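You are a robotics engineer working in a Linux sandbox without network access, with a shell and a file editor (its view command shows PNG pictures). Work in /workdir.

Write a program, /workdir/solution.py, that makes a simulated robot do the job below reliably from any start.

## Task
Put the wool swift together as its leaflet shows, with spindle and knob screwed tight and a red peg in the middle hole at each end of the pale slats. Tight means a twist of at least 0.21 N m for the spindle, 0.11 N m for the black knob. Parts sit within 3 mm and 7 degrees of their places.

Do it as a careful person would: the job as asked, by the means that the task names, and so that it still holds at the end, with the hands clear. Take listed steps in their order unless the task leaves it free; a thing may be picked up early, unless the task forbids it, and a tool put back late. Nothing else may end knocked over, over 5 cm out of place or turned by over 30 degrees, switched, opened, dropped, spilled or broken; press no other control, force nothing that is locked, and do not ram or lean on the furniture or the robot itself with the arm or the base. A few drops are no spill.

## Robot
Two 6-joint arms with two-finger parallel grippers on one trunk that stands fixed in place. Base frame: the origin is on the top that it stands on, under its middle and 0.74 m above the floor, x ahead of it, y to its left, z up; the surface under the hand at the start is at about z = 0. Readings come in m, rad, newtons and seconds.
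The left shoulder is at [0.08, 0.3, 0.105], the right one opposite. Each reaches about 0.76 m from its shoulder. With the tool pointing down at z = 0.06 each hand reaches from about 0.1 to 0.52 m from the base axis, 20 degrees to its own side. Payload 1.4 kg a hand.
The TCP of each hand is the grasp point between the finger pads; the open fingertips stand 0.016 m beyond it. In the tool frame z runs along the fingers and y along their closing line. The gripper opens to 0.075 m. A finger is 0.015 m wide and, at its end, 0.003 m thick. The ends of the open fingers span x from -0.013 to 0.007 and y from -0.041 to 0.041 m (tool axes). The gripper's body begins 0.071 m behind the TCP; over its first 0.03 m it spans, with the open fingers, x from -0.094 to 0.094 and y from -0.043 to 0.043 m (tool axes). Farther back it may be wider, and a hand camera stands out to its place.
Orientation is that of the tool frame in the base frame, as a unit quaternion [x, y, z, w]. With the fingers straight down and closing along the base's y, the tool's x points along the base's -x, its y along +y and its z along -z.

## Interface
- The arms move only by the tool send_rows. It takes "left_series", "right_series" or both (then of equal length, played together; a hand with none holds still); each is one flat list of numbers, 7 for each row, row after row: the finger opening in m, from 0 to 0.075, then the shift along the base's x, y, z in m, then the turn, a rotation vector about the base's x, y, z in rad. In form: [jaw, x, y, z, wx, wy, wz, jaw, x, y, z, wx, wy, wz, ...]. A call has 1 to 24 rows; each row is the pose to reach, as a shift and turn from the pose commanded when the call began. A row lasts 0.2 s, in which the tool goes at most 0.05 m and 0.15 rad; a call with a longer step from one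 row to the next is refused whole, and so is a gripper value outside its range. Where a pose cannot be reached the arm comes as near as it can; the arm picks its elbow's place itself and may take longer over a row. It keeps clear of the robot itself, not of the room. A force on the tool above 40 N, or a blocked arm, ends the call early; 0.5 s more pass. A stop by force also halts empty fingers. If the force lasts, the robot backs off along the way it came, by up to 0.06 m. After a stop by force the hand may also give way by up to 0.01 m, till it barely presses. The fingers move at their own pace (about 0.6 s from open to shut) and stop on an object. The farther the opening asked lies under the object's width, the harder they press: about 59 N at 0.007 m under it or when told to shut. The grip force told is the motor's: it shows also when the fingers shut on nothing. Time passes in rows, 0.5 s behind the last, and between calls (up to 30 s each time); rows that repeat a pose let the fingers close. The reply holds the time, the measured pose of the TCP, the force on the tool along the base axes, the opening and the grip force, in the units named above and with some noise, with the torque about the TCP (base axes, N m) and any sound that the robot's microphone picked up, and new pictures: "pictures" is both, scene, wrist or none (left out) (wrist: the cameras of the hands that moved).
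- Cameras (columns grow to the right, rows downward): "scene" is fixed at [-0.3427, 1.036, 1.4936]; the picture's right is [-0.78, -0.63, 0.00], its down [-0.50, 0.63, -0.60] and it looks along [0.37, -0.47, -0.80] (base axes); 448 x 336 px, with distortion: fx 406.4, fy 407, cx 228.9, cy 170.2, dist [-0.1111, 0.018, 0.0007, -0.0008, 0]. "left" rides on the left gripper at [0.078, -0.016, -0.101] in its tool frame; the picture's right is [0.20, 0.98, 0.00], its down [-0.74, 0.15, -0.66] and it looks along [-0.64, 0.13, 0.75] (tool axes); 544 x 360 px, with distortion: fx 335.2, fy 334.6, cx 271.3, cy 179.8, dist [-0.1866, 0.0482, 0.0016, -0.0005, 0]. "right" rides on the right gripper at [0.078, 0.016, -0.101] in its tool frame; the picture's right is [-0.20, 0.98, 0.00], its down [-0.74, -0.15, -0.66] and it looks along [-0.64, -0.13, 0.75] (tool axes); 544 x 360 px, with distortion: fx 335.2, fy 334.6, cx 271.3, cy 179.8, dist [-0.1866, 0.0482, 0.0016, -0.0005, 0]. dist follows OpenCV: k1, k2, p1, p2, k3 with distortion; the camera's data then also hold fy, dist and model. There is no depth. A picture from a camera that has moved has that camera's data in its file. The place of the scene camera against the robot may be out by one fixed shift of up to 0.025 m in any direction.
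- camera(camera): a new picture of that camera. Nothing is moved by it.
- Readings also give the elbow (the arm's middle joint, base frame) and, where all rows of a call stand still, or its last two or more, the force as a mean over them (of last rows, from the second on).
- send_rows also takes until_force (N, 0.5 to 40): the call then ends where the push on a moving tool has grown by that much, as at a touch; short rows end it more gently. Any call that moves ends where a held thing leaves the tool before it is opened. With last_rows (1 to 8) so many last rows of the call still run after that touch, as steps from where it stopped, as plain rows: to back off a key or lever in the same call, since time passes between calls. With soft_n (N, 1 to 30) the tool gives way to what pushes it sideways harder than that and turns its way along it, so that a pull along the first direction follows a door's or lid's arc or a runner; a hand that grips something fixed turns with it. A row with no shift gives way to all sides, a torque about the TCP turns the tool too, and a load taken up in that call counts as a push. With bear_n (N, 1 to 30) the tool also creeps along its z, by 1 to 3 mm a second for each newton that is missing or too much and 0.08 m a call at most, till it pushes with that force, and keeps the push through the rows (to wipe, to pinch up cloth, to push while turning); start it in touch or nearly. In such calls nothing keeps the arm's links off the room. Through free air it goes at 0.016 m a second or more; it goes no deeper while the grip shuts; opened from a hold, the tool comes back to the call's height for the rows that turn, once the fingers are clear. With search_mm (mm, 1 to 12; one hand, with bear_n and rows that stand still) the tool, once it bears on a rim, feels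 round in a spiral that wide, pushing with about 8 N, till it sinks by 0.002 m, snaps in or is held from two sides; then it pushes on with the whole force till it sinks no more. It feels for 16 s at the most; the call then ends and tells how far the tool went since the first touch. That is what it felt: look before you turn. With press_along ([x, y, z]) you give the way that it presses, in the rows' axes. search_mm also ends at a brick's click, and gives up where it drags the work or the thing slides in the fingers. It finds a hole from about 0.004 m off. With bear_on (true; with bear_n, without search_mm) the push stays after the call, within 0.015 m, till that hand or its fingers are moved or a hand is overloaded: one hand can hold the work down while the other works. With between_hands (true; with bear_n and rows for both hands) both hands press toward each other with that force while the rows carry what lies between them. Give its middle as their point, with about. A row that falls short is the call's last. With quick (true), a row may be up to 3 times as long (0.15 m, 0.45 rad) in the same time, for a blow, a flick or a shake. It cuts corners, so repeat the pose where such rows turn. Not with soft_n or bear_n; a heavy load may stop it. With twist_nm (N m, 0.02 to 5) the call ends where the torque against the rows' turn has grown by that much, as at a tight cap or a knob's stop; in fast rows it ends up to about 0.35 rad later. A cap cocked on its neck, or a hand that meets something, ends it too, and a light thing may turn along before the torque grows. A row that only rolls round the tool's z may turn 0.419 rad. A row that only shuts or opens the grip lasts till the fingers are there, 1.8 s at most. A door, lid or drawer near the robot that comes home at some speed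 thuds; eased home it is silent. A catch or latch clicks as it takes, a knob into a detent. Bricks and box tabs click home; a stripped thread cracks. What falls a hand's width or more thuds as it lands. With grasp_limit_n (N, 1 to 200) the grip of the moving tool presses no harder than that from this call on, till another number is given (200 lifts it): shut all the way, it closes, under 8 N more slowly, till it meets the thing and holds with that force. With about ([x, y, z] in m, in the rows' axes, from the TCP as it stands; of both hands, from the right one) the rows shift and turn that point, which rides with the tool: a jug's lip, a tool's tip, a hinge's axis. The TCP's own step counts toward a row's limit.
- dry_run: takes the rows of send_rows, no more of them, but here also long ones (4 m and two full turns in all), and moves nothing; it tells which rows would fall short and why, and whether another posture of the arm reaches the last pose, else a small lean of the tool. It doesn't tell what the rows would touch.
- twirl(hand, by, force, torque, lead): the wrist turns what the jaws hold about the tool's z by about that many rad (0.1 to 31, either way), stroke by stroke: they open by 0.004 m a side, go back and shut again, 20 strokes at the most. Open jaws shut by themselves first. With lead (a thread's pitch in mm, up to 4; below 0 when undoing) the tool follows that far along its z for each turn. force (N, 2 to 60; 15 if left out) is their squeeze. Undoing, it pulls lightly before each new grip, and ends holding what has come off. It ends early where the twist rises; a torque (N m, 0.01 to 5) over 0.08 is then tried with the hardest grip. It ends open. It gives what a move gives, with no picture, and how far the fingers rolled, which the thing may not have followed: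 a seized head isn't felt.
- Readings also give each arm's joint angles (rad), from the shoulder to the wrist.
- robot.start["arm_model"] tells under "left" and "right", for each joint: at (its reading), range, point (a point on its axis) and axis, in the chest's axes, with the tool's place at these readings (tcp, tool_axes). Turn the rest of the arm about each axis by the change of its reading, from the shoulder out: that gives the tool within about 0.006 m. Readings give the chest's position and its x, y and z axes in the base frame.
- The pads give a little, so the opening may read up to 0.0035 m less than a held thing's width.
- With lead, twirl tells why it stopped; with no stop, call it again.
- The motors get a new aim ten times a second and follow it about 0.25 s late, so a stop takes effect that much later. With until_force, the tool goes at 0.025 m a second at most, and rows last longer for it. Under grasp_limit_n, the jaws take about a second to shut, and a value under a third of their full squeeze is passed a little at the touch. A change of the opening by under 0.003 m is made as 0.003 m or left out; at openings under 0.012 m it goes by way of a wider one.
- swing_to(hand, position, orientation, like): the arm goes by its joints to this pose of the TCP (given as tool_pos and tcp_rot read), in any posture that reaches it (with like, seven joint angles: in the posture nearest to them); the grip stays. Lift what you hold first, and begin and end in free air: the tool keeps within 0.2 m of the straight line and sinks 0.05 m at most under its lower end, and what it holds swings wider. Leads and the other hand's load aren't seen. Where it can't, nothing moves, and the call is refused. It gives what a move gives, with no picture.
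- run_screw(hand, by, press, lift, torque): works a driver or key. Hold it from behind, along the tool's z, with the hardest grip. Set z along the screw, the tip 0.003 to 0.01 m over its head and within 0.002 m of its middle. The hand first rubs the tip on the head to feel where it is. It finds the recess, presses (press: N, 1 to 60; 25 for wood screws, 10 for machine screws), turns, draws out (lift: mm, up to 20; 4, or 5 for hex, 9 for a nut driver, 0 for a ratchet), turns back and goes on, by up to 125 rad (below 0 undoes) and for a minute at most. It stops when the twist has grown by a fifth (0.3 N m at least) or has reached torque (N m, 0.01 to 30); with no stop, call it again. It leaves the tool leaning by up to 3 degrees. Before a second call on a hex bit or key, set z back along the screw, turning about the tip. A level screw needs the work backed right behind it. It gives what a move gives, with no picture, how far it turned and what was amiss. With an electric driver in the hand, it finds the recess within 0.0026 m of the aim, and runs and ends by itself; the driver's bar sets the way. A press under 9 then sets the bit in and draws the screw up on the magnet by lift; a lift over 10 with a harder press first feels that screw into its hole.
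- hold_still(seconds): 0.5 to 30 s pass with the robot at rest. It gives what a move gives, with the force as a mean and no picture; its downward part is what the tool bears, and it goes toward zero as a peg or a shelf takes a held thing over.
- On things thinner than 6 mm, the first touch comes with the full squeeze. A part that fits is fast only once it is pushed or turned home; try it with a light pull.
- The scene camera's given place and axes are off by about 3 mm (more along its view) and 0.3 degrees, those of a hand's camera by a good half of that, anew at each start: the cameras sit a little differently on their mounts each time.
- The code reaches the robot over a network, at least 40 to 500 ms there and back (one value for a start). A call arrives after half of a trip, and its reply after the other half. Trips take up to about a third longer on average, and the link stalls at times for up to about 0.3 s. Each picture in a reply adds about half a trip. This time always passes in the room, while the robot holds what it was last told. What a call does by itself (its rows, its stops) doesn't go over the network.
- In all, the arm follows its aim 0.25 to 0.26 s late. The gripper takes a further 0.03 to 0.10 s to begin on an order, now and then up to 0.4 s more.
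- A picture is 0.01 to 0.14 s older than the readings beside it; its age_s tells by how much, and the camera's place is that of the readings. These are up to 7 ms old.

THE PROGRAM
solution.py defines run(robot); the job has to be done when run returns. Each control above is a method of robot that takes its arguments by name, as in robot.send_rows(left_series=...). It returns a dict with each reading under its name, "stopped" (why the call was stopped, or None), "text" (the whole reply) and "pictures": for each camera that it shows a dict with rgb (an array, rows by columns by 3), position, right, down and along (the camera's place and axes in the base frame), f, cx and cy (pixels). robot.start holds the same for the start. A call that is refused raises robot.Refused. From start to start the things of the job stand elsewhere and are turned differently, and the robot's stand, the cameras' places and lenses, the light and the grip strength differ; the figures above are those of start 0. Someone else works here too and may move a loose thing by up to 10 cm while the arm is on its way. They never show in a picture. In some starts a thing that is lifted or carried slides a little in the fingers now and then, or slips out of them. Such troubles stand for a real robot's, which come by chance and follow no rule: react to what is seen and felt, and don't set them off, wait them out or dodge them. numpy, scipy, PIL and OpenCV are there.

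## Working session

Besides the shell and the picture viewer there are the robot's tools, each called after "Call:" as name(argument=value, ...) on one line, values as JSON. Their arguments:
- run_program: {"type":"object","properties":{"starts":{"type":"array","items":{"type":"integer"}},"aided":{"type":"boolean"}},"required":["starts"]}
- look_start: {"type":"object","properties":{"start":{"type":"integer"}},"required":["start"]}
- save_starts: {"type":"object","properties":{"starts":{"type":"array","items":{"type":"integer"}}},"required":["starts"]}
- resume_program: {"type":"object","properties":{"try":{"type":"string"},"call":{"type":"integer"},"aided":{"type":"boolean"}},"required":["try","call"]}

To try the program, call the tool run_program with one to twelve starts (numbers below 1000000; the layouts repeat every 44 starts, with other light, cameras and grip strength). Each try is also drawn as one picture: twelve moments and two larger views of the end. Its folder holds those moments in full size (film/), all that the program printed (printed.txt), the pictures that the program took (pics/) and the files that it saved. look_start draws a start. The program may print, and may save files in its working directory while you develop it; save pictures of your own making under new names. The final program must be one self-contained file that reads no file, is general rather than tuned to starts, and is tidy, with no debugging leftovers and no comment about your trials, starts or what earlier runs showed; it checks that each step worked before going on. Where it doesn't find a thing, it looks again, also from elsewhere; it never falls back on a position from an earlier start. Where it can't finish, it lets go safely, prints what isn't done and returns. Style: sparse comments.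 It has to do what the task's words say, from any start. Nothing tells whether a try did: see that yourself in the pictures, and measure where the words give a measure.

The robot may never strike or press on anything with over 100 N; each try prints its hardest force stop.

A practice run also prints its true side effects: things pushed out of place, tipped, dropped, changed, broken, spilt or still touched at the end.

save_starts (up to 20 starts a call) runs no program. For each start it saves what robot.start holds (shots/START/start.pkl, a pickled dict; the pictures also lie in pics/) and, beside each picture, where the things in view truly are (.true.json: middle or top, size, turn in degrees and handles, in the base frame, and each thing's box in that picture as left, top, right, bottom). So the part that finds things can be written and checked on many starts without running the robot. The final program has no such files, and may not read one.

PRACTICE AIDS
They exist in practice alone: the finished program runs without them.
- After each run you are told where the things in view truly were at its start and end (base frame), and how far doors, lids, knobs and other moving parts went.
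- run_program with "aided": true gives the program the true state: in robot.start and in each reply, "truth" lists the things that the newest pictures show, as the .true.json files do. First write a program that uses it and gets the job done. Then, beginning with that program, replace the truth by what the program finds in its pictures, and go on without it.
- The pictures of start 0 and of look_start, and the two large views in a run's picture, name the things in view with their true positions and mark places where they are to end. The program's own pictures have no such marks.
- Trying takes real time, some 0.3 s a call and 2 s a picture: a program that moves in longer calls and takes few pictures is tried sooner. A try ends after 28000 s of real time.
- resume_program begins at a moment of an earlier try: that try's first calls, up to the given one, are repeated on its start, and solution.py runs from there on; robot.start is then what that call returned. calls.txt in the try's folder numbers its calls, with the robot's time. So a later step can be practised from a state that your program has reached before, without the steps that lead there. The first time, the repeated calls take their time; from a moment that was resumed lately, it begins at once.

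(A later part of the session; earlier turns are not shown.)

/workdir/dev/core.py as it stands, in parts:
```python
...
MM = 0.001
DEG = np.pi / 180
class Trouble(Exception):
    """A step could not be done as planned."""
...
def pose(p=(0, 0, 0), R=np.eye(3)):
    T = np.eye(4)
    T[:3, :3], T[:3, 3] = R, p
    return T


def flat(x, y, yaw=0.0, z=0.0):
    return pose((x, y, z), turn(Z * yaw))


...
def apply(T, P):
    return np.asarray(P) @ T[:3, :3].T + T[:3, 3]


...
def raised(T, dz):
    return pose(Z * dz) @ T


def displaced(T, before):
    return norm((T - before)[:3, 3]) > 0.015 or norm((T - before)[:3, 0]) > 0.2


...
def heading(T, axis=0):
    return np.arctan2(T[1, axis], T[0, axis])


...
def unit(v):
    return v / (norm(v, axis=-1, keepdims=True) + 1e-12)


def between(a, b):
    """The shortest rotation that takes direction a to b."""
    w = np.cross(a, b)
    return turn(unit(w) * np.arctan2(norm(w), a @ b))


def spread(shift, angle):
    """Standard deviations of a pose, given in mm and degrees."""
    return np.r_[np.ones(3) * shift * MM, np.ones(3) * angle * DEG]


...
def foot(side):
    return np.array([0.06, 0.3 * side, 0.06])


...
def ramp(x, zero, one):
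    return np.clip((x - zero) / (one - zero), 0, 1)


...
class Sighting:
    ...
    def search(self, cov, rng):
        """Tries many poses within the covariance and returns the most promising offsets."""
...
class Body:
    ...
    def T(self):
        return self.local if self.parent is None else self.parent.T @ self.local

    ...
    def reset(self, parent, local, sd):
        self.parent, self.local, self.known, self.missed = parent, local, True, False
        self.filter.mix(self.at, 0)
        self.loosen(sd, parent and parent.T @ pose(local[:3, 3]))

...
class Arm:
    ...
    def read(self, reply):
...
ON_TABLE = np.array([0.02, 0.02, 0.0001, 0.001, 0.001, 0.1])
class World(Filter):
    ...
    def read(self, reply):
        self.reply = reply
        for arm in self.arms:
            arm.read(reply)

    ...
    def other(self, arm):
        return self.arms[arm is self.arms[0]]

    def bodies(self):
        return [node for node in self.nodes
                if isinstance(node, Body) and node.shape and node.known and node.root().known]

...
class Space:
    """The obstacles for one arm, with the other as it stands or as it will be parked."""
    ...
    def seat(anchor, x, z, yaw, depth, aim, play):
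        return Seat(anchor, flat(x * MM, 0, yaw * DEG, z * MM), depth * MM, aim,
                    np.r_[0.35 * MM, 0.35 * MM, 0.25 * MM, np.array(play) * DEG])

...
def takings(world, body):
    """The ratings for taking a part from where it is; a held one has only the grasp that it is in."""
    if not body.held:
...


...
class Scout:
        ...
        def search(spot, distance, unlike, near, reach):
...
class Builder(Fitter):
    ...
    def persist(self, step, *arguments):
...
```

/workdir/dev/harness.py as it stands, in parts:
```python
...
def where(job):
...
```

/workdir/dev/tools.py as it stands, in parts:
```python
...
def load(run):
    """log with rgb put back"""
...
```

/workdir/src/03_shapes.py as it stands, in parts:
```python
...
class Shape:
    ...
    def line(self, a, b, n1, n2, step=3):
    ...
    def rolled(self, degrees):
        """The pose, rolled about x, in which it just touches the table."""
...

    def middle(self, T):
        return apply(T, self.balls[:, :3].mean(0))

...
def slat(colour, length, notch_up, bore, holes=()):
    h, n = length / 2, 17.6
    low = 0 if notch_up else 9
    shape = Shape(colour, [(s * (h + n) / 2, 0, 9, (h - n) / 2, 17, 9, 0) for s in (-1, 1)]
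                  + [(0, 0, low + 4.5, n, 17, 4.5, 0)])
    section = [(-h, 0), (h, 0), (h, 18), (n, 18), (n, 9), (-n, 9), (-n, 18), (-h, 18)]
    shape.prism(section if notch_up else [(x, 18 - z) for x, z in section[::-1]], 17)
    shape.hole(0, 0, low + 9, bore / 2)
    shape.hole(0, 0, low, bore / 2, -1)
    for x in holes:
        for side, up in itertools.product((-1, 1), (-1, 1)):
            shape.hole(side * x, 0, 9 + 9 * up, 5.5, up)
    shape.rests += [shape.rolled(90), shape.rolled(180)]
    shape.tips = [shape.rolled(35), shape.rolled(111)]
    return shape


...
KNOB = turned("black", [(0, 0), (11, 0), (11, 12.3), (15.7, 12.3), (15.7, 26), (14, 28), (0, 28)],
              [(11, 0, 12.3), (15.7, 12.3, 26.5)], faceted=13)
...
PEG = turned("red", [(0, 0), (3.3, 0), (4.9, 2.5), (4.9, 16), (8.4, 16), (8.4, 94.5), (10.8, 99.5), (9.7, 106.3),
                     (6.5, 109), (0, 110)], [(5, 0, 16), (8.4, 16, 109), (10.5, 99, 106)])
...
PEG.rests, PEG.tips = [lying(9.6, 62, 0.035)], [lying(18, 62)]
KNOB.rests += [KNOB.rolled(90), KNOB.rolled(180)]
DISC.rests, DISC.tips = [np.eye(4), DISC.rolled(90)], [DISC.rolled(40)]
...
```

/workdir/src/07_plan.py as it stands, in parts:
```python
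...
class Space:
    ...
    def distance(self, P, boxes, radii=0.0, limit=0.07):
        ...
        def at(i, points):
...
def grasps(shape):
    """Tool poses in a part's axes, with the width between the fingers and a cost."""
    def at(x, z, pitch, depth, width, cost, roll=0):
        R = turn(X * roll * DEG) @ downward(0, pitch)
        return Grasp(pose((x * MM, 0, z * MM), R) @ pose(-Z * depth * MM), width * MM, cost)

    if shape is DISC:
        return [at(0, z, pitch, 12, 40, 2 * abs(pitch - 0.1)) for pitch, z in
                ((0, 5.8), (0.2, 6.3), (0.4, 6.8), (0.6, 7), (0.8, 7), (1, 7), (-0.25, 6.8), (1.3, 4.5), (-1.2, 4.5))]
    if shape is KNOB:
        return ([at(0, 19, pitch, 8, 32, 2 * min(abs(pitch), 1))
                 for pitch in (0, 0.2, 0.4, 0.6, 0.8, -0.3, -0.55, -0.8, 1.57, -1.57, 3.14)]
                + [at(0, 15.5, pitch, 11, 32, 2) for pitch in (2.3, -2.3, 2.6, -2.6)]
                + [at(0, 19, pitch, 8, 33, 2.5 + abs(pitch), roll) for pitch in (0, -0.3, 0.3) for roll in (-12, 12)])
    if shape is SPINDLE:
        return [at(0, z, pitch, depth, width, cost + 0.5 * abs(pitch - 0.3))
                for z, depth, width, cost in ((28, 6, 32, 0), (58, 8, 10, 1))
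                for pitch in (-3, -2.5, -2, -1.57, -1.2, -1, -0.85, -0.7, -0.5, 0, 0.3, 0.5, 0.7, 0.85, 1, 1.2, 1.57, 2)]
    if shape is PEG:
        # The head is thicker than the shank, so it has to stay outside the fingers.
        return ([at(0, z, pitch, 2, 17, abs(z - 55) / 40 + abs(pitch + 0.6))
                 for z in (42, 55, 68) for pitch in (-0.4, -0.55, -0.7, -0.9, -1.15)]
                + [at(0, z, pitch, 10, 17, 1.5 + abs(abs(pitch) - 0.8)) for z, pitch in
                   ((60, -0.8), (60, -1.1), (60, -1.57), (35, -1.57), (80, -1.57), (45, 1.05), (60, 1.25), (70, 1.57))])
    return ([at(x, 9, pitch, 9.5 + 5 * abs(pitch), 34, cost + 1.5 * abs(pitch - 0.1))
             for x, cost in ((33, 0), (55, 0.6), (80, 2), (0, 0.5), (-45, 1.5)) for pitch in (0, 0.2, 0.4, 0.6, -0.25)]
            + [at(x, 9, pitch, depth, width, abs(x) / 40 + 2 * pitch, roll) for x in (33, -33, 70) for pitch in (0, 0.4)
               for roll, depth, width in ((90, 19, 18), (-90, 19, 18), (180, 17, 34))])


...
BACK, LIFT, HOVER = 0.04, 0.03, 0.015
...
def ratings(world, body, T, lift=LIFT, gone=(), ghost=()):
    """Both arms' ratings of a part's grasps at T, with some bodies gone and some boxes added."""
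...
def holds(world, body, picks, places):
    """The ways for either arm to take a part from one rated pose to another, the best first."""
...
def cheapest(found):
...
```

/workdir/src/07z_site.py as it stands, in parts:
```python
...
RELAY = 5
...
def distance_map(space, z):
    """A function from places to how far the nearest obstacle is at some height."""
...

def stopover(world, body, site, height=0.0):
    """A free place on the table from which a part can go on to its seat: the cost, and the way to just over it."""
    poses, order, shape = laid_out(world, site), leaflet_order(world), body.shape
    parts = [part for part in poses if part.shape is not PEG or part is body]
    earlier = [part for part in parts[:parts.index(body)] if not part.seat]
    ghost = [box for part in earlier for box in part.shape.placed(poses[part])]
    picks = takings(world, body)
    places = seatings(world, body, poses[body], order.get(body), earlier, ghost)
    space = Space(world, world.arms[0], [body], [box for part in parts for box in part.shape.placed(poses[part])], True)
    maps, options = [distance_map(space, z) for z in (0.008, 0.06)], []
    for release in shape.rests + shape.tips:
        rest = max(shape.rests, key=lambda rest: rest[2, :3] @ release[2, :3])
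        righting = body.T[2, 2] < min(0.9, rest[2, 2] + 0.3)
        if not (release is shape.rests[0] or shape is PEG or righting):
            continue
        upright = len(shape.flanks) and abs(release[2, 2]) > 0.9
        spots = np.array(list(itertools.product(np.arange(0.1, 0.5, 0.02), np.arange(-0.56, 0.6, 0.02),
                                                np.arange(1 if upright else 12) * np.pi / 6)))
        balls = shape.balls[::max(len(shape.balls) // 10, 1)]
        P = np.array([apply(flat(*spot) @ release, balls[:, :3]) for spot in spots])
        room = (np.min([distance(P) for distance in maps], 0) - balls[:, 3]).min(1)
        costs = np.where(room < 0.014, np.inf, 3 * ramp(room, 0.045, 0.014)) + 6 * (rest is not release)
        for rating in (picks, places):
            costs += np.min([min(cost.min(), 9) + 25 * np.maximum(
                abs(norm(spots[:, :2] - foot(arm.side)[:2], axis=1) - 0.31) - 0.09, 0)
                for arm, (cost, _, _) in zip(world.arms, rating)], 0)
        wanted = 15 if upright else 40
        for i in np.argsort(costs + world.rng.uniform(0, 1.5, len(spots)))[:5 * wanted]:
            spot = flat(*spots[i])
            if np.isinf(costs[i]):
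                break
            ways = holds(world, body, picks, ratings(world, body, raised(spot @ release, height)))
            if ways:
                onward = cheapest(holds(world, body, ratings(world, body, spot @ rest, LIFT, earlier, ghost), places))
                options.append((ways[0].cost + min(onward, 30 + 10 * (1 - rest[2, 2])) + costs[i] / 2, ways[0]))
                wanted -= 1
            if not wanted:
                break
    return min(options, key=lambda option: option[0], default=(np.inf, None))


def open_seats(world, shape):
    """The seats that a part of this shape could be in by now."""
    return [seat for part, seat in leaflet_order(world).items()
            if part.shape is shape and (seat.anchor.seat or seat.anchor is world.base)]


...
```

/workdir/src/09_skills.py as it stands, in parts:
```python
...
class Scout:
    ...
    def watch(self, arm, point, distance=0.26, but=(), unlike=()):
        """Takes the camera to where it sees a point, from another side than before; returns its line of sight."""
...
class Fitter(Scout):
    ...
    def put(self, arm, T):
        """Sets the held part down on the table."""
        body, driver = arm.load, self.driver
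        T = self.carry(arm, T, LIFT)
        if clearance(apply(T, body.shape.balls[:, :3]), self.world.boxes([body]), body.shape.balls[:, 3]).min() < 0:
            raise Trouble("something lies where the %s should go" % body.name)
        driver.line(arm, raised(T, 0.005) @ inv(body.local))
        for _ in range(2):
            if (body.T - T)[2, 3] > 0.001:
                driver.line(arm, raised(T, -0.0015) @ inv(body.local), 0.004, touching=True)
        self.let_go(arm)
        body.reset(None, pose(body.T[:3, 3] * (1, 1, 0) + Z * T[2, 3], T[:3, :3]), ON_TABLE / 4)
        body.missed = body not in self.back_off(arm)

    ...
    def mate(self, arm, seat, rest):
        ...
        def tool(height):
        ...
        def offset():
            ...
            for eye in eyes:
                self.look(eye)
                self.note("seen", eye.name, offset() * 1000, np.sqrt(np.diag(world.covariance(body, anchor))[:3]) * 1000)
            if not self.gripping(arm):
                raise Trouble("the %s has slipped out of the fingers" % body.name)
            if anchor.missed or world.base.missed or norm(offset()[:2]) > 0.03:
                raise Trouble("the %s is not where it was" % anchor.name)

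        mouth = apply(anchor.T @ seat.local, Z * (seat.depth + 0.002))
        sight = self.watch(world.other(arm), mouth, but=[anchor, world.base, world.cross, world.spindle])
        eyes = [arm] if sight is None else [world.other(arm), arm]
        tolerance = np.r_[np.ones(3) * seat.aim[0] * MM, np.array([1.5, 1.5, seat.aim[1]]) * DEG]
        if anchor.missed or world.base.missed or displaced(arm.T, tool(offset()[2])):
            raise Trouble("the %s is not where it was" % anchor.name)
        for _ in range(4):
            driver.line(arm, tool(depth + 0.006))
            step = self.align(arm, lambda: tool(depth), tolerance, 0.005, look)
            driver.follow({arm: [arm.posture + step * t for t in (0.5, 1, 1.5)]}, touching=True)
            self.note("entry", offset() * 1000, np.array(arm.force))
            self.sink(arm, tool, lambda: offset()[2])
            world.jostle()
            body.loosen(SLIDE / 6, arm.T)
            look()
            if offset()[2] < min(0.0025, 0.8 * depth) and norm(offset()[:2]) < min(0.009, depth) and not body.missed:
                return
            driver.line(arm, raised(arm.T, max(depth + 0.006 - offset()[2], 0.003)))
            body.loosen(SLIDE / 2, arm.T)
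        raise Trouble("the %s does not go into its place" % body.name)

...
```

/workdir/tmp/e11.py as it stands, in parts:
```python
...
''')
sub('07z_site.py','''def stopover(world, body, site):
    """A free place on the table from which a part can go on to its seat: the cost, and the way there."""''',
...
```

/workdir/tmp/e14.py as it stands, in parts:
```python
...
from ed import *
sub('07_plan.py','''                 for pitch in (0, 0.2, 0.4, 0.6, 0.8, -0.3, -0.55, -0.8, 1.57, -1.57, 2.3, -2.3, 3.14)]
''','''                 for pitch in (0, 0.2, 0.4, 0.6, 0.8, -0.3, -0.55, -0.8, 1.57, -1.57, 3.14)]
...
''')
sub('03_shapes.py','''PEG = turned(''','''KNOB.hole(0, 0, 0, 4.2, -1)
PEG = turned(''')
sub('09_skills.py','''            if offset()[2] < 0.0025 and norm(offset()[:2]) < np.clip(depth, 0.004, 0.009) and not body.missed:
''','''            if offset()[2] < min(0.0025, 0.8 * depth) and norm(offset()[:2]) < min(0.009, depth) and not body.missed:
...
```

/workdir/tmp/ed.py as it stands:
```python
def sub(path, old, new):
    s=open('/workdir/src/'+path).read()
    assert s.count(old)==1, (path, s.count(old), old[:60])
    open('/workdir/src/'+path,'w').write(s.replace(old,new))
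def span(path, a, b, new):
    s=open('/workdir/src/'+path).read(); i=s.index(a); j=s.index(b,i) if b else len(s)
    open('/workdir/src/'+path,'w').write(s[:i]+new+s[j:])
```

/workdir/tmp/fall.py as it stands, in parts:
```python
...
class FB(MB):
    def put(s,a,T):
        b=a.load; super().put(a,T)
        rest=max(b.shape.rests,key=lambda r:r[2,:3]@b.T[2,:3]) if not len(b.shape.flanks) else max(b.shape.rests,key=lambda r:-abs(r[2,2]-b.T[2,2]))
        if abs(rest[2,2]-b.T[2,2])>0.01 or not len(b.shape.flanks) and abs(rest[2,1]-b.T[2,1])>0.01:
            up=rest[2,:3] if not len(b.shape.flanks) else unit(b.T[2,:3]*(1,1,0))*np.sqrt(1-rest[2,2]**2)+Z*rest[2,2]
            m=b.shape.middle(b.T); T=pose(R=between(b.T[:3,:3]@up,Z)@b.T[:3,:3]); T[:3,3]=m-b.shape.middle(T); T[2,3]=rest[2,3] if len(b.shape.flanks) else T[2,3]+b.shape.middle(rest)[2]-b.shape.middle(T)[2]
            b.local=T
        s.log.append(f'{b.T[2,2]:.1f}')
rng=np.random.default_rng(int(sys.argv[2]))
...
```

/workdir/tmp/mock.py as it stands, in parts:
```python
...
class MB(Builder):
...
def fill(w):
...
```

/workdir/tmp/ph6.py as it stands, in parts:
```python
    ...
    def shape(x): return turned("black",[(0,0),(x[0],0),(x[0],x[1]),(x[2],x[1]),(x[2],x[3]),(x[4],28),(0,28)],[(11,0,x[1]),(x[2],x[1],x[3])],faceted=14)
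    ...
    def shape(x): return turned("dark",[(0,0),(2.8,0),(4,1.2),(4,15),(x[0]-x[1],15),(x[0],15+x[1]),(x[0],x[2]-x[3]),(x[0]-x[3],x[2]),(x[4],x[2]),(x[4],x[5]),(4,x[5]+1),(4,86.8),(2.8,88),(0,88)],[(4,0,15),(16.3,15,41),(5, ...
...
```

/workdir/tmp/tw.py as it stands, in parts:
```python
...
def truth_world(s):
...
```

```bash
cd /workdir; cp -r src bak/src06; cat > tmp/e15.py <<'EOF'
from ed import *
sub('03_shapes.py','''    def middle(self, T):''','''    def settled(self, T):
        """The pose that it falls into when it is let go at the pose T, just over the table."""
        rest = min(self.rests, key=lambda rest: abs(np.arccos(rest[2, 2]) - np.arccos(np.clip(T[2, 2], -1, 1))))
        up = unit(T[2, :3] * (1, 1, 0)) * norm(rest[2, :2]) + Z * rest[2, 2]
        level = pose(R=between(T[:3, :3] @ up, Z) @ T[:3, :3])
        return pose((self.middle(T) - self.middle(level)) * (1, 1, 0) + Z * rest[2, 3]) @ level

    def middle(self, T):''')
sub('03_shapes.py','shape.tips = [shape.rolled(35), shape.rolled(111)]','shape.tips = [shape.rolled(35), raised(shape.rolled(111), 0.012)]')
sub('03_shapes.py','KNOB.rests += [KNOB.rolled(90), KNOB.rolled(180)]','KNOB.rests += [KNOB.rolled(69), KNOB.rolled(90), KNOB.rolled(180)]\nKNOB.tips = [KNOB.rolled(14), KNOB.rolled(102)]')
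sub('07_plan.py','''                + [at(0, 15.5, pitch, 11, 32, 2) for pitch in (2.3, -2.3, 2.6, -2.6)]
''','''                + [at(0, z, pitch, 12, 32, 2) for z, pitch in ((19, 0.95), (19, 1.1), (15.5, 2.5), (15.5, 2.65))]
''')
span('07z_site.py','    maps, options = [distance_map(space, z)','def open_seats','''    maps, options = [distance_map(space, z) for z in (0.008, 0.06)], []
    toppled = body.T[2, 2] < shape.rests[0][2, 2] - 0.1 > 0.8
    releases = shape.rests + shape.tips if toppled or shape is PEG else shape.rests[:1]
    for release in sorted(releases, key=lambda release: -shape.settled(release)[2, 2]):
        rest, goals = shape.settled(release), places
        if toppled and rest[2, 2] < body.T[2, 2] - 0.3:
            break
        spots, costs = free_spots(world, shape, release, maps, (picks, places))
        costs += 6 * any(release is tip for tip in shape.tips)
        wanted = 15 if len(shape.flanks) and abs(release[2, 2]) > 0.99 else 40
        for i in np.argsort(costs + world.rng.uniform(0, 1.5, len(spots)))[:5 * wanted]:
            if np.isinf(costs[i]) or not wanted:
                break
            puts = ratings(world, body, raised(spots[i] @ release, height))
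            ways = holds(world, body, picks, puts)
            if ways or toppled:
                onward = cheapest(holds(world, body, ratings(world, body, spots[i] @ rest, LIFT, earlier, ghost), goals))
                options += [(way.cost + min(onward, 60 + 10 * (1 - rest[2, 2])) + costs[i] / 2, way) for way in ways[:1]]
                wanted -= bool(ways)
                if toppled:
                    places = [(np.minimum(place[0], put[0] + onward + RELAY), *place[1:])
                              for place, put in zip(places, puts)]
    return min(options, key=lambda option: option[0], default=(np.inf, None))


''')
sub('07z_site.py','''def stopover(''','''def free_spots(world, shape, release, maps, rated):
    """Places all over the table for a part to be let go at, and a first cost: by room, and by the arms' reach."""
    upright = len(shape.flanks) and abs(release[2, 2]) > 0.99
    spots = np.array([flat(*spot) for spot in itertools.product(
        np.arange(0.1, 0.5, 0.02), np.arange(-0.56, 0.6, 0.02), np.arange(1 if upright else 12) * np.pi / 6)])
    balls = shape.balls[::max(len(shape.balls) // 10, 1)]
    P = np.array([apply(spot @ release, balls[:, :3]) for spot in spots])
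    room = (np.min([distance(P) for distance in maps], 0) - balls[:, 3]).min(1)
    costs = np.where(room < 0.014, np.inf, 3 * ramp(room, 0.045, 0.014))
    awkward = [25 * np.maximum(abs(norm(spots[:, :2, 3] - foot(arm.side)[:2], axis=1) - 0.31) - 0.09, 0)
               for arm in world.arms]
    for rating in rated:
        costs += np.min([min(cost.min(), 9) + extra for (cost, _, _), extra in zip(rating, awkward)], 0)
    return spots, costs


def stopover(''')
sub('09_skills.py','''body.reset(None, pose(body.T[:3, 3] * (1, 1, 0) + Z * T[2, 3], T[:3, :3]), ON_TABLE / 4)''','''body.reset(None, body.shape.settled(pose(body.T[:3, 3], T[:3, :3])), ON_TABLE / 4)''')
EOF
cd tmp; python3 e15.py; cd ..; ./mk.py; cd tmp
python3 - <<'EOF'
s=open('fall.py').read()
i=s.index('        rest=max(b.shape.rests'); j=s.index("        s.log.append(f'{b.T[2,2]")
open('fall.py','w').write(s[:i]+s[j:])
EOF
export OMP_NUM_THREADS=1
(timeout 560 python3 fall.py 2 1 knob:3 knob:2 knob:1 > f1.txt 2>&1 &) ; timeout 560 python3 fall.py 2 2 upper:2 cross:2 lower:1 discs:1 pegs:0 > f2.txt 2>&1; cat f1.txt f2.txt
```

```text
knob:3 10 [376.  77.] ok 59s >knob -1.0 >knob 0.0 >knob 0.4 13strokes
knob:3 11 [190. -18.] FAIL the knob cannot be taken to its place 132s T:the kno locate kn T:the kno
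knob:2 11 [460. 371.] ok 12s >knob 0.4 13strokes
knob:2 5 [299. -98.] ok 37s >knob 0.4 13strokes
knob:1 7 [ 315. -230.] ok 7s noview 13strokes
upper:2 18 [417. 243.] ok 19s >upper pa -0.0 >upper pa 1.0
upper:2 5 [ 230. -118.] ok 55s >upper pa T:there i -0.0 >upper pa 1.0
cross:2 9 [204. 259.] ok 29s >cross sl -0.0 >cross sl 1.0
cross:2 6 [432. 132.] ok 21s >cross sl -0.0 >cross sl 1.0
lower:1 21 [235. 369.] ok 15s >lower pa 1.0
lower:1 5 [ 359. -236.] ok 19s >lower pa 1.0
discs:1 4 [ 317. -158.] ok 0s noview
discs:1 21 [248. 226.] ok 7s >disc 0.0
pegs:0 9 [ 352. -164.] ok 3s 
pegs:0 1 [231. 397.] ok 10s >peg 0.0 noview
```

```bash
cd /workdir/tmp; export OMP_NUM_THREADS=1; cat > t1.py <<'EOF'
from mock import *
import io,contextlib
w=truth_world(11); fill(w); j=MB(w)
with contextlib.redirect_stdout(io.StringIO()):
    j.persist(j.lay_base)
    for i in range(6): j.persist(j.stack,i)
b=w.knob; b.reset(None,flat(0.19,-0.018,1)@KNOB.rests[3],spread(1,1))
print(j.site[:2,3],heading(j.site))
np.set_printoptions(precision=1,suppress=True,linewidth=200)
for r in takings(w,b): print(r[0])
sp=Space(w,w.arms[0],[b]); print(sp.distance(apply(b.T,b.shape.balls[:,:3]),sp.boxes).min())
for o in w.bodies(): print(o.name,(o.T[:3,3]*1000).round())
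EOF
python3 t1.py; (timeout 500 python3 fall.py 4 3 knob:3 > f1.txt 2>&1 &) ; timeout 500 python3 fall.py 4 4 knob:2 knob:1 > f2.txt 2>&1; sleep 60; cat f1.txt f2.txt
```

```text
[0.235 0.075] -2.617993877991495
[inf inf inf inf inf inf inf inf inf inf inf inf inf inf inf inf inf inf inf inf inf]
[inf inf inf inf inf inf inf inf inf inf inf inf inf inf inf inf inf inf inf inf inf]
0.031150000169873238
base slat [235.  75.   0.]
cross slat [235.  75.   0.]
lower pale slat [235.  75.  53.]
upper pale slat [235.  75.  53.]
spindle [235.  75.   3.]
knob [190. -18.  28.]
disc [235.  75.  44.]
disc [235.  75.  71.]
peg [ 402. -182.   10.]
peg [ 404. -122.   10.]
peg [ 459. -184.   10.]
peg [ 461. -124.   10.]
block [ 402. -152.    0.]
leaflet [543. 127.   0.]
Still running in the background as job /tmp/bash_jobs.1000/c44103aa1254 (pid 11133).
```

```bash
sleep 45; cd /workdir/tmp; cat f1.txt f2.txt; grep -n "TROUBLE" -B28 ../runs/028_start82/dbg.txt | cut -c1-170 | tail -75
```

```text
knob:3 17 [221. 261.] ok 51s >knob 0.0 >knob 1.0 noview 13strokes
knob:3 1 [178.   3.] ok 62s >knob -0.0 >knob 1.0 noview 13strokes
knob:3 5 [ 370. -220.] ok 127s >knob -0.0 >knob 0.4 13strokes
knob:2 15 [296. 397.] ok 12s >knob 1.0 13strokes
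knob:2 20 [207. 295.] ok 9s >knob 1.0 noview 13strokes
knob:2 7 [448. -25.] ok 36s >knob 0.0 >knob 0.4 13strokes
knob:2 19 [ 439. -188.] ok 60s >knob 0.4 13strokes
knob:1 6 [422. 176.] ok 11s >knob 0.4 13strokes
knob:1 15 [300.  31.] FAIL the knob cannot be taken to its place 83s T:the kno locate kn T:the kno
knob:1 8 [ 257. -158.] ok 11s >knob 1.0 13strokes
633-589   992 seen left [ 2.81 -0.54 15.67] [0.26 0.32 0.41]
634-592   995 v220 r Mlow:164,0.97,0.9,5
635-592   995 seen right [-2.03 -0.81 14.43] [0.93 1.77 0.67]
636-593   995 v221 l 
637-593   995 seen left [-2.21 -0.75 14.68] [0.33 0.45 0.45]
638-593   995 align 0 4.19 [-0.09  2.33 -0.15] -6
639-594   998 align 1 3.15 [ 1.94 -0.07  0.31] 23
640-596   999 v222 r Mupp:120,0.98,0.8,1
641-596   999 seen right [ 0.42 -0.28 19.67] [0.48 0.75 0.49]
642-597   999 v223 l 
643-597   999 seen left [ 0.5  -0.24 19.65] [0.26 0.31 0.38]
644-597   999 align 2 1.62 [-0.72 -0.46  0.55] 17
645-598  1002 align 3 1.65 [-0.76  0.49  0.63] 21
646-599  1004 align 4 2.01 [1.19 0.36 0.41] 24
647-600  1005 align 5 2.38 [1.41 0.28 0.35] 23
648-601  1007 align 6 0.62 [0.11 0.27 0.57] 24
649-602  1008 entry [-0.13 -0.36 14.03] [-2.  -1.5  1.2]
650-603  1010 sink [ 0.17  0.23 10.43] [0.9 1.7 2. ]
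651-604  1012 sink [-0.16  0.08  6.89] [-0.3  1.8  5.3]
652-605  1013 sink [ 0.14 -0.42  5.53] [-0.6  4.3  6.9]
653-606  1018 wiggle [ 1.24 -1.27  7.23] [-2.8  0.4 -0.2]
654-607  1020 sink [ 1.02 -1.22  6.83] [0.3 0.9 3.8]
655-608  1024 wiggle [ 1.5  -1.59  7.07] [-2.6  1.3  1.9]
656-609  1026 sink [ 1.12 -1.51  6.22] [1.4 1.9 6.3]
657-610  1026 v224 r 
658-610  1026 seen right [ 2.48 -0.36 14.92] [0.53 0.91 0.52]
659-611  1026 v225 l 
660-611  1026 seen left [ 2.74 -0.21 14.97] [0.24 0.31 0.4 ]
661:612  1028 TROUBLE the peg does not go into its place
```

```bash
cd /workdir; sed -n 545,720p runs/028_start82/dbg.txt | cut -c1-150
```

```text
519   879 v197 l 
521   886 watch right 1.5049 [ 0.09  0.89 -0.44] 0.3002
523   888 v198 r 
523   888 seen right [ 0.89  3.65 22.34] [0.35 0.45 0.38]
524   888 v199 l 
524   888 seen left [ 0.19  3.62 22.01] [0.28 0.31 0.34]
524   888 align 0 4.73 [ 2.8  -0.68  0.45] 32
525   890 align 1 6.45 [ 3.88 -0.57  0.29] 34
526   892 align 2 2.3 [ 1.41 -0.32  0.53] 30
527   894 align 3 1.82 [-0.34 -0.97  0.83] 30
528   896 align 4 2.8 [-0.88 -1.35  0.89] 30
529   898 align 5 2.03 [-0.58 -0.98  0.85] 30
531   900 v200 r Mpeg:98,0.95,0.8,2
531   900 seen right [-0.77  0.07 22.17] [0.79 1.47 0.64]
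532   900 v201 l Mupp:77,0.90,1.0,1
532   900 seen left [ 1.59  0.15 21.07] [0.31 0.35 0.61]
532   900 align 6 3.04 [-0.63 -1.66  0.73] 25
534   902 v202 r Mpeg:97,0.82,0.8,2
534   902 seen right [-1.97  0.25 21.6 ] [0.9  1.55 0.7 ]
535   902 v203 l !peg:48,0.82,1.0,4
535   902 seen left [-1.81  0.27 21.66] [0.9  1.55 0.69]
535   902 align 7 4.77 [-0.18  1.77  0.73] 27
536   905 align 8 5.05 [-0.69  2.92  0.84] 31
537   907 align 9 2.34 [0.36 1.37 0.7 ] 31
539   910 entry [ 0.18  0.17 15.67] [-1.8 -1.5  0. ]
540   912 sink [-1.45 -0.63 11.16] [2.5 0.5 2.3]
541   914 sink [-1.41 -1.26  7.4 ] [0.7 1.9 5.8]
542   915 sink [-1.09 -1.88  6.81] [0.4 1.7 7.3]
543   920 wiggle [ 2.68 -1.58  8.96] [-2.7  0.3 -0.2]
544   922 sink [ 1.44 -1.59  8.22] [0.1 0.8 3.9]
545   927 wiggle [ 2.65 -1.07  9.07] [-2.7  0.5 -0.3]
546   928 sink [ 2.   -0.97  8.07] [0.7 1.7 4.4]
547   928 v204 r Mpeg:114,0.92,0.8,2
547   928 seen right [ 1.72  0.36 18.02] [0.87 1.48 0.81]
548   928 v205 l !peg:48,0.81,1.0,10
548   928 seen left [ 1.55  0.36 17.95] [0.85 1.45 0.79]
551   932 v206 r Mlow:164,0.96,1.0,5
551   932 seen right [-4.82 -0.51  9.08] [1.06 1.89 0.63]
552   932 v207 l 
552   932 seen left [-5.94 -0.69  8.13] [0.37 0.42 0.42]
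552   932 align 0 12.47 [ 1.35  6.5  -1.42] -37
553   935 align 1 4.82 [ 2.75 -0.77  0.97] 51
554   936 align 2 1.48 [0.37 0.81 0.83] 35
556   938 v208 r Mlow:156,0.94,0.9,1
556   938 seen right [-1.86 -6.47 21.88] [0.51 0.72 0.43]
557   938 v209 l 
557   938 seen left [-1.79 -6.43 21.82] [0.27 0.29 0.35]
557   938 align 3 11.55 [-6.14  2.9   1.45] 26
558   941 align 4 2.33 [-0.93  0.95  0.25] 6
560   943 v210 r 
560   943 seen right [-0.77  0.43 19.75] [0.36 0.42 0.37]
561   943 v211 l 
561   943 seen left [-0.15  0.63 19.95] [0.23 0.25 0.3 ]
561   943 align 5 0.84 [ 0.44 -0.04  0.41] 20
562   946 entry [ 0.12 -0.12 14.87] [-2.3 -1.2 -1.2]
563   947 sink [ 1.42 -0.53 13.01] [-2.5 -0.6 -1.4]
564   952 wiggle [ 1.94 -1.08 11.8 ] [-2.2 -0.2 -1. ]
565   954 sink [ 0.84 -0.51  9.55] [ 0.7 -0.4  1.7]
566   955 sink [ 0.45 -0.9   6.98] [0.4 1.9 5.4]
567   960 wiggle [ 0.93 -1.98  8.84] [-3.2 -0.1  0.2]
568   962 sink [ 0.13 -1.8   8.53] [0.3 0.9 2.2]
569   962 v212 r 
569   962 seen right [ 2.55  1.26 16.05] [0.54 0.91 0.52]
570   962 v213 l 
570   962 seen left [ 2.06  1.36 15.83] [0.26 0.31 0.4 ]
573   965 v214 r Mlow:157,0.98,0.9,3
573   965 seen right [-1.09  1.53 15.52] [0.96 1.76 0.67]
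574   965 v215 l 
574   965 seen left [ 1.09  1.65 16.19] [0.3  0.36 0.44]
574   965 align 0 4.24 [ 1.36 -1.39 -0.12] 2
575   968 align 1 3.69 [1.87 1.29 0.51] 31
577   970 v216 r 
577   970 seen right [-0.04  0.36 20.4 ] [0.42 0.65 0.41]
578   970 v217 l 
578   970 seen left [ 0.64  0.42 20.63] [0.24 0.26 0.32]
578   970 align 2 1.39 [-0.26 -0.73  0.6 ] 22
579   973 align 3 1.3 [ 0.21 -0.74  0.58] 23
580   974 align 4 0.58 [-0.19 -0.18  0.58] 22
581   976 entry [ 0.44 -0.32 14.09] [-2.1 -0.6 -1.1]
582   977 sink [-0.3  -0.41 10.22] [ 2.3 -0.4  1.6]
583   979 sink [ 0.26 -0.19  7.23] [0.4 1.  5.2]
584   984 wiggle [ 1.66 -1.44  8.33] [-0.7  0.5  2. ]
585   985 sink [ 0.98 -1.42  7.68] [ 0.4 -0.1  3.8]
586   990 wiggle [ 0.76 -2.12  8.08] [-2.1  0.  -0.1]
587   992 sink [ 0.56 -1.76  7.62] [-0.4  0.4  2.2]
588   992 v218 r 
588   992 seen right [ 3.59 -0.55 15.73] [0.53 0.91 0.55]
589   992 v219 l 
589   992 seen left [ 2.81 -0.54 15.67] [0.26 0.32 0.41]
592   995 v220 r Mlow:164,0.97,0.9,5
592   995 seen right [-2.03 -0.81 14.43] [0.93 1.77 0.67]
593   995 v221 l 
593   995 seen left [-2.21 -0.75 14.68] [0.33 0.45 0.45]
593   995 align 0 4.19 [-0.09  2.33 -0.15] -6
594   998 align 1 3.15 [ 1.94 -0.07  0.31] 23
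596   999 v222 r Mupp:120,0.98,0.8,1
596   999 seen right [ 0.42 -0.28 19.67] [0.48 0.75 0.49]
597   999 v223 l 
597   999 seen left [ 0.5  -0.24 19.65] [0.26 0.31 0.38]
597   999 align 2 1.62 [-0.72 -0.46  0.55] 17
598  1002 align 3 1.65 [-0.76  0.49  0.63] 21
599  1004 align 4 2.01 [1.19 0.36 0.41] 24
600  1005 align 5 2.38 [1.41 0.28 0.35] 23
601  1007 align 6 0.62 [0.11 0.27 0.57] 24
602  1008 entry [-0.13 -0.36 14.03] [-2.  -1.5  1.2]
603  1010 sink [ 0.17  0.23 10.43] [0.9 1.7 2. ]
604  1012 sink [-0.16  0.08  6.89] [-0.3  1.8  5.3]
605  1013 sink [ 0.14 -0.42  5.53] [-0.6  4.3  6.9]
606  1018 wiggle [ 1.24 -1.27  7.23] [-2.8  0.4 -0.2]
607  1020 sink [ 1.02 -1.22  6.83] [0.3 0.9 3.8]
608  1024 wiggle [ 1.5  -1.59  7.07] [-2.6  1.3  1.9]
609  1026 sink [ 1.12 -1.51  6.22] [1.4 1.9 6.3]
610  1026 v224 r 
610  1026 seen right [ 2.48 -0.36 14.92] [0.53 0.91 0.52]
611  1026 v225 l 
611  1026 seen left [ 2.74 -0.21 14.97] [0.24 0.31 0.4 ]
612  1028 TROUBLE the peg does not go into its place
618  1039 v226 l 
620  1047 watch right 1.7322 [ 0.09  0.89 -0.44] 0.2617
622  1048 v227 r 
622  1048 seen right [-1.28  1.03 20.53] [0.43 0.49 0.45]
623  1048 v228 l 
623  1048 seen left [-1.97  0.89 20.33] [0.25 0.25 0.38]
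623  1048 align 0 3.3 [0.81 1.7  0.47] 21
624  1050 align 1 2.88 [-0.59  1.57  0.69] 24
626  1052 v229 r Mpeg:95,0.97,0.8,3
626  1052 seen right [-1.07  0.31 20.96] [0.83 1.24 0.59]
627  1052 v230 l !peg:51,0.76,1.0,8
627  1052 seen left [-0.83  0.35 21.22] [0.83 1.24 0.58]
627  1052 align 2 4.08 [-0.11  0.78  0.58] 24
628  1055 align 3 2.31 [-1.01  0.79  0.76] 24
630  1057 v231 r 
630  1057 seen right [-1.64  1.85 22.15] [0.74 1.13 0.56]
631  1057 v232 l !peg:52,0.72,1.0,16
631  1057 seen left [-1.48  1.96 22.18] [0.68 1.04 0.5 ]
631  1057 align 4 2.76 [1.35 0.98 0.58] 31
632  1059 align 5 1.72 [-0.84 -0.24  0.85] 28
633  1061 align 6 1.31 [ 0.73 -0.32  0.62] 28
634  1062 entry [ 0.34  0.42 14.81] [-1.8 -0.6  0.8]
635  1064 sink [ 0.91 -0.25 10.86] [2.4 0.2 0.5]
636  1066 sink [ 1.08 -0.51  7.59] [0.2 0.7 5.3]
637  1067 sink [ 2.24 -1.47  6.58] [-0.2  0.9  6.7]
638  1072 wiggle [ 3.37 -1.33  8.37] [-2.   0.1  0.2]
639  1074 sink [ 2.35 -1.52  8.69] [2.4 2.  2.5]
640  1079 wiggle [ 2.88 -0.4   8.67] [-2.1  0.6 -0.4]
641  1080 sink [1.32 0.49 5.1 ] [0.9 2.  1.2]
642  1082 sink [ 1.04  0.4  -0.54] [0.3 0.  0.8]
643  1082 v233 r 
643  1082 seen right [-0.57 -1.1   1.96] [0.82 1.06 0.64]
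644  1082 v234 l !peg:53,0.74,1.0,21
644  1082 seen left [-1.35 -0.92  1.49] [0.63 0.91 0.52]
647  1085 v235 l 
647  1085 placed peg [-0.37 -0.61  0.08] 0.2815 134.9376
647  1085 DONE peg
647  1085 bas[263,61,1] peg[315,-190,10] peg[372,-193,10] blo[315,-161,0] lea[546,99,6]
647  1085 CHECKPOINT 647 647
647  1085 fetch peg 1.5499 inf
647  1085 hold right [ 1.29  0.   56.53] -0.7 0.037
651  1098 v236 r 
653  1100 v237 r 
654  1102 settle [ 0.13 -0.5   0.24]
654  1102 settle [ 0.13 -0.5   0.24]
655  1103 grip 0.0158 0.017
657  1104 v238 r 
659  1108 v239 r bas:131,0.64,0.7,2
660  1113 watch left 1.7605 [ 0.32 -0.84 -0.44] 0.2603
662  1114 v240 l 
662  1114 seen left [ 0.06 -0.21 21.96] [0.21 0.39 0.32]
663  1114 v241 r bas:131,0.62,0.6,1
663  1114 seen right [-0.07 -0.39 21.96] [0.19 0.19 0.28]
663  1114 align 0 1.94 [-0.92 -0.2   0.09] 24
664  1117 align 1 0.55 [-0.25  0.03 -0.06] 25
665  1118 entry [ 0.16 -0.41 13.85] [-1.3  0.8  1. ]
666  1120 sink [ 0.66 -0.21  9.95] [ 3.3  1.3 -0.2]
667  1122 sink [ 0.32 -0.05  3.15] [ 0.8 -0.4  2.4]
668  1123 sink [ 0.2  -0.08 -0.74] [ 0.6 -1.1  1.8]
```

```bash
cd /workdir; cat vw; ./vw 028_start82 2 0.6 222 223 224 225
```

```text
#!/usr/bin/env python3
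# vw run cols scale n...
import sys,glob; sys.path.insert(0,'/workdir/tmp')
import cv2; from mont import mont
d=sorted(glob.glob(f'/workdir/runs/{sys.argv[1]}*'))[-1]; s=float(sys.argv[3])
cv2.imwrite('/workdir/tmp/a.png',mont([cv2.resize(cv2.imread(f'{d}/v{int(n):03d}.jpg'),None,fx=s/2,fy=s/2,interpolation=cv2.INTER_AREA) for n in sys.argv[4:]],int(sys.argv[2]),labels=sys.argv[4:]))
```

View /workdir/tmp/a.png

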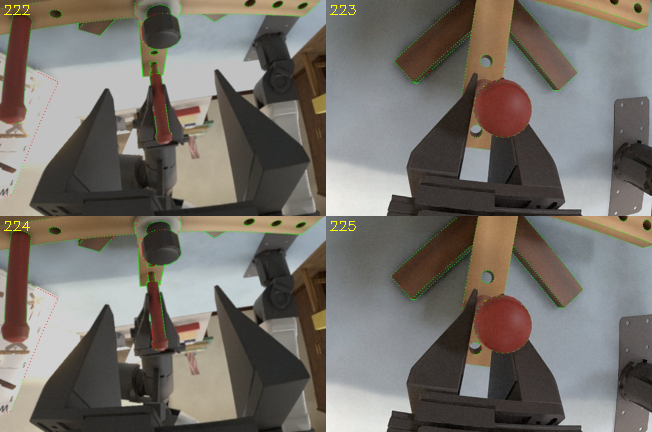

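```bash
cd /workdir; cat > tmp/pe.py <<'EOF'
import re,glob,pickle,sys,numpy as np
rows=[]
for d in sorted(glob.glob('runs/02[5678]_start*')):
    try: fits=pickle.load(open(d+'/fits.pkl','rb'))
    except Exception: continue
    L=open(d+'/dbg.txt').read().splitlines(); cur=None; name=None
    for l in L:
        p=l.split()
        if len(p)<3 or not p[0].isdigit(): continue
        if p[2]=='fetch': name=p[3]
        if p[2]=='watch':
            s=np.array([float(x) for x in re.search(r'\[(.*?)\]',l).group(1).split()]); last=(int(p[0]),p[3],s,float(p[4])); cur=None
        if p[2]=='entry':
            if cur is None:
                n=int(p[0]); h=[f for f in fits if f[0]<=n and f[1]!=last[1]][-1]; T=h[5]
                y=T[:3,1]; hs=last[2]*(1,1,0); hs/=np.linalg.norm(hs)
                cur=[d[5:],name,abs(y@hs),last[2][2],last[3],0,0]; rows.append(cur)
            cur[5]+=1
        if p[2]=='wiggle' and cur: cur[6]+=1
for nm in ('peg','spindle','knob','disc','lower','upper','cross'):
    R=[r for r in rows if r[1]==nm]
    for lo,hi in ((0,.35),(.35,.7),(.7,1.01)):
        S=[r for r in R if lo<=r[2]<hi]
        if S: print(nm,lo,len(S),'entries',np.bincount([r[5] for r in S])[1:],'wiggles',np.bincount([min(r[6],4) for r in S]))
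EOF
python3 tmp/pe.py
```

```text
peg 0 25 entries [18  3  0  4] wiggles [16  1  5  0  3]
peg 0.35 23 entries [18  2  2  1] wiggles [20  1  0  1  1]
peg 0.7 47 entries [32 11  1  0  0  0  0  0  1  0  0  1  1] wiggles [33  7  2  1  4]
spindle 0 11 entries [10  1] wiggles [10  0  1]
spindle 0.35 8 entries [7 1] wiggles [4 2 2]
spindle 0.7 6 entries [6] wiggles [5 1]
knob 0.35 1 entries [1] wiggles [1]
knob 0.7 10 entries [10] wiggles [10]
disc 0 2 entries [2] wiggles [2]
disc 0.35 4 entries [3 1] wiggles [4]
disc 0.7 35 entries [26  8  1] wiggles [33  1  1]
lower 0 2 entries [2] wiggles [2]
lower 0.35 9 entries [9] wiggles [9]
lower 0.7 9 entries [8 1] wiggles [9]
upper 0 2 entries [1 0 1] wiggles [2]
upper 0.35 3 entries [0 2 1] wiggles [2 0 0 1]
upper 0.7 19 entries [12  2  5] wiggles [18  1]
cross 0 3 entries [2 0 0 1] wiggles [2 0 0 0 1]
cross 0.35 6 entries [3 1 2] wiggles [3 0 3]
cross 0.7 19 entries [16  0  2  1] wiggles [15  0  1  0  3]
```

```bash
cd /workdir; cat > tmp/e16.py <<'EOF'
from ed import *
span('09_skills.py','        mouth = apply(anchor.T @ seat.local','            driver.line(arm, tool(depth + 0.006))','''        if anchor.missed or world.base.missed or displaced(arm.T, tool(offset()[2])):
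            raise Trouble("the %s is not where it was" % anchor.name)
        tolerance = np.r_[np.ones(3) * seat.aim[0] * MM, np.array([1.5, 1.5, seat.aim[1]]) * DEG]
        # How a peg leans between the pads shows only from the side.
        sights = [unit(np.cross(arm.T[:3, 1], Z) * way - 0.6 * Z) for way in (-1, 1) if body.shape is PEG]
        for attempt in range(4):
            if attempt % 2 == 0:
                mouth = apply(anchor.T @ seat.local, Z * (seat.depth + 0.002))
                sight = self.watch(world.other(arm), mouth, 0.26, [anchor, world.base, world.cross, world.spindle], sights)
                sights += [sight] * (sight is not None)
                eyes = [world.other(arm)] * (sight is not None) + [arm]
''')
EOF
cd tmp; python3 e16.py; cd ..; grep -n "TROUBLE" -B6 -A8 runs/028_start53/dbg.txt | cut -c1-170 | head -60
```

```text
245-200   422 DONE spindle
246-200   422 bas[366,266,0] low[472,577,0] upp[300,682,0] kno[286,-173,0] dis[218,332,0] dis[224,85,0] peg[393,-47,10] peg[373,10,10] peg[446,-28,10] peg[426,29,10] blo[
247-200   422 CHECKPOINT 200 200
248-200   422 fetch disc 0.2529 inf
249-200   422 hold left [-2.38  0.   18.06] 0.2 0.06
250-202   426 v124 l !dis:108,0.03,0.0,0
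251:202   426 TROUBLE the disc is not where it was
252-206   439 watch right 1.6788 [ 0.09  0.89 -0.44] 0.446
253-207   439 v125 r 
254-207   439 search disc True [323.05 577.4   18.28] [ 0.08 -0.25  0.96] [np.float64(1.9), np.float64(2.3), np.float64(2.1), np.float64(0.8), np.float64(0.6)]
255-210   459 watch left 1.1054 [ 0.61  0.26 -0.75] 0.2252
256-211   459 v126 l !dis:110,0.38,0.0,2
257-211   459 search disc True [323.07 577.09  18.37] [ 0.08 -0.25  0.96] [np.float64(1.7)]
258-211   459 v127 l !dis:109,0.33,0.0,2
259-211   459 fetch disc 1.0463 inf
260-211   459 hold left [-4.67  0.   17.85] 0.4 0.06
261-213   464 v128 l !dis:108,0.31,0.0,1
262:213   464 TROUBLE the disc is not where it was
263-215   469 watch left 4.0906 [ 0.4   0.53 -0.75] 0.3391
264-216   469 v129 l 
265-216   469 search disc False [323.07 577.09  18.37] [ 0.08 -0.25  0.96] []
266-217   478 watch left 4.2155 [ 0.89  0.09 -0.44] 0.3408
267-218   478 v130 l 
268-218   478 search disc True [236.23 385.77   0.  ] [ 0. -0.  1.] [np.float64(3.0)]
269-219   492 watch left 1.109 [ 0.47 -0.64 -0.61] 0.2166
270-220   492 v131 l 
--
585-549  1177 sink [ 2.99 -0.66  7.45] [ 0.3 -0.3  3.1]
586-550  1179 sink [3.64 0.26 6.62] [ 0.8 -0.8  4.3]
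587-551  1185 wiggle [ 2.53 -0.39  8.29] [-3.4  2.5  0.7]
588-552  1186 sink [1.79 0.11 9.31] [ 3.8 -3.9  1.5]
589-553  1186 v211 l !peg:47,0.81,0.8,0
590-553  1186 seen left [ 1.5  -0.21 14.84] [3.93 1.56 2.35]
591:554  1189 TROUBLE the peg does not go into its place
592-560  1209 v212 l !peg:48,0.81,0.9,0
593-562  1216 watch right 2.1964 [ 0.32  0.84 -0.44] 0.3921
594-564  1218 v213 r 
595-564  1218 seen right [ 1.23  1.85 26.24] [1.83 0.56 0.52]
596-565  1218 v214 l peg:49,0.71,0.7,2
597-565  1218 seen left [ 0.72  3.44 25.76] [0.42 0.32 0.34]
598-565  1218 align 0 4.99 [ 1.58  2.33 -0.49] 26
599-566  1222 align 1 1.34 [-0.04 -0.66 -0.2 ] 15
```

```bash
cd /workdir; ./vw 028_start53 3 0.7 124 125 126 128 130 131; sed -n 520,592p runs/028_start53/dbg.txt | cut -c1-140
```

```text
487  1047 v199 l 
488  1049 settle [ 1.66  0.27 -1.1 ]
489  1051 settle [0.26 1.04 3.05]
491  1054 grip 0.0158 0.017
493  1055 v200 l 
495  1060 v201 l 
497  1062 v202 l 
497  1062 seen left [ 1.8  -1.64 24.5 ] [0.28 0.9  0.48]
497  1062 align 0 3.63 [-0.28 -1.97 -0.23] 23
499  1065 v203 l 
499  1065 seen left [-0.07  0.17 17.02] [0.25 0.88 0.42]
499  1065 align 1 0.54 [-0.02  0.24 -0.02] 3
500  1068 entry [ 0.03 -0.05 16.32] [-0.9  0.5  0.8]
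501  1070 sink [ 0.   -0.44 16.19] [ 3.2 -2.6  0.2]
502  1075 wiggle [-0.32 -0.4  17.15] [-1.5  2.2 -0.2]
503  1077 sink [-0.73  0.96 13.71] [-0.1 -0.5  1.2]
504  1079 sink [-0.64  0.77 10.08] [ 0.  -0.1  1.4]
505  1081 sink [0.72 1.8  6.66] [-1.8  1.6  3.6]
506  1086 wiggle [ 0.75  1.2  10.24] [-1.5  2.8  0.7]
507  1088 sink [0.8  1.16 9.07] [-1.8  2.7 -0.6]
508  1088 v204 l 
508  1088 seen left [-0.92 -1.05 15.17] [0.37 0.89 0.61]
511  1092 v205 l 
511  1092 seen left [-0.73 -1.11 25.78] [0.39 1.01 0.76]
511  1092 align 0 2.8 [-1.69 -0.13 -0.07] 26
512  1096 align 1 1.88 [-0.36  1.02 -0.01] 13
513  1098 align 2 1.7 [ 0.83 -0.24 -0.21] 13
514  1100 align 3 0.74 [-0.02  0.19 -0.1 ] 13
515  1102 entry [-0.15  0.04 15.65] [-2.6  1.7  0.6]
516  1103 sink [ 0.37 -1.4  16.02] [ 2.1 -3.  -0.1]
517  1109 wiggle [ 1.84 -3.22 15.78] [-3.   3.7 -1.3]
518  1110 sink [ 2.37 -0.88 14.95] [ 3.4 -3.2  1.2]
519  1116 wiggle [ 1.22 -0.35 16.14] [-2.5  3.3 -0.7]
520  1117 sink [ 1.82 -0.78 13.56] [0.1 1.  2.3]
521  1119 sink [ 2.06 -0.48 12.28] [ 0.  -0.2  3.2]
522  1119 v206 l 
522  1119 seen left [ 0.79 -0.1  14.69] [0.38 1.   0.69]
525  1123 v207 l !peg:46,0.78,0.9,0 kno:43,0.75,0.4,0
525  1123 seen left [ 1.18 -0.31 21.22] [2.65 1.28 1.66]
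525  1123 align 0 1.82 [ 0.53 -0.82 -0.2 ] 14
526  1126 align 1 0.54 [ 0.15  0.14 -0.15] 17
527  1128 entry [ 0.64  0.73 14.59] [-2.2  1.1  1.2]
528  1129 sink [ 1.05  0.41 15.14] [ 3.1 -3.5  1.4]
529  1135 wiggle [ 1.63 -0.49 15.13] [-2.3  3.2  0.2]
530  1137 sink [ 1.84  0.54 13.22] [ 1.3 -0.4  3. ]
531  1142 wiggle [ 0.84  0.55 13.92] [-3.2  3.1  1.2]
532  1144 sink [ 1.18  0.82 13.48] [-0.3  0.9  4. ]
533  1144 v208 l !peg:46,0.81,0.9,0
533  1144 seen left [-0.49 -0.9  14.5 ] [2.79 1.31 1.72]
536  1148 v209 l Mlow:92,0.98,0.9,4 !peg:46,0.78,0.9,0
536  1148 seen left [ 4.34 -2.88 16.11] [3.83 1.54 2.37]
536  1148 align 0 8.84 [ 1.98 -4.78 -0.39] 1
537  1151 align 1 4.24 [-2.51  0.55  0.11] 16
538  1153 align 2 3.36 [-0.09 -1.87 -0.27] 23
539  1155 align 3 1.39 [ 0.37 -0.57 -0.17] 13
540  1157 align 4 1.77 [ 0.28 -0.89 -0.19] 14
541  1159 align 5 3.95 [ 2.06 -0.84 -0.36] 17
542  1161 align 6 3.35 [-1.93  0.6   0.08] 14
544  1163 v210 l !peg:47,0.79,0.9,0
544  1163 seen left [-0.01  0.19 21.39] [3.83 1.54 2.29]
544  1163 align 7 1.28 [-0.28  0.43 -0.06] 14
545  1166 entry [ 0.21  0.46 16.92] [-2.2  1.   0.4]
546  1168 sink [ 1.77 -0.07 15.65] [ 2.9 -3.3  0.8]
547  1174 wiggle [ 2.14 -1.11 16.04] [-2.8  1.4  0.3]
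548  1175 sink [ 2.7  -0.24 12.48] [ 0.1 -0.4  1.9]
549  1177 sink [ 2.99 -0.66  7.45] [ 0.3 -0.3  3.1]
550  1179 sink [3.64 0.26 6.62] [ 0.8 -0.8  4.3]
551  1185 wiggle [ 2.53 -0.39  8.29] [-3.4  2.5  0.7]
552  1186 sink [1.79 0.11 9.31] [ 3.8 -3.9  1.5]
553  1186 v211 l !peg:47,0.81,0.8,0
553  1186 seen left [ 1.5  -0.21 14.84] [3.93 1.56 2.35]
554  1189 TROUBLE the peg does not go into its place
560  1209 v212 l !peg:48,0.81,0.9,0
```

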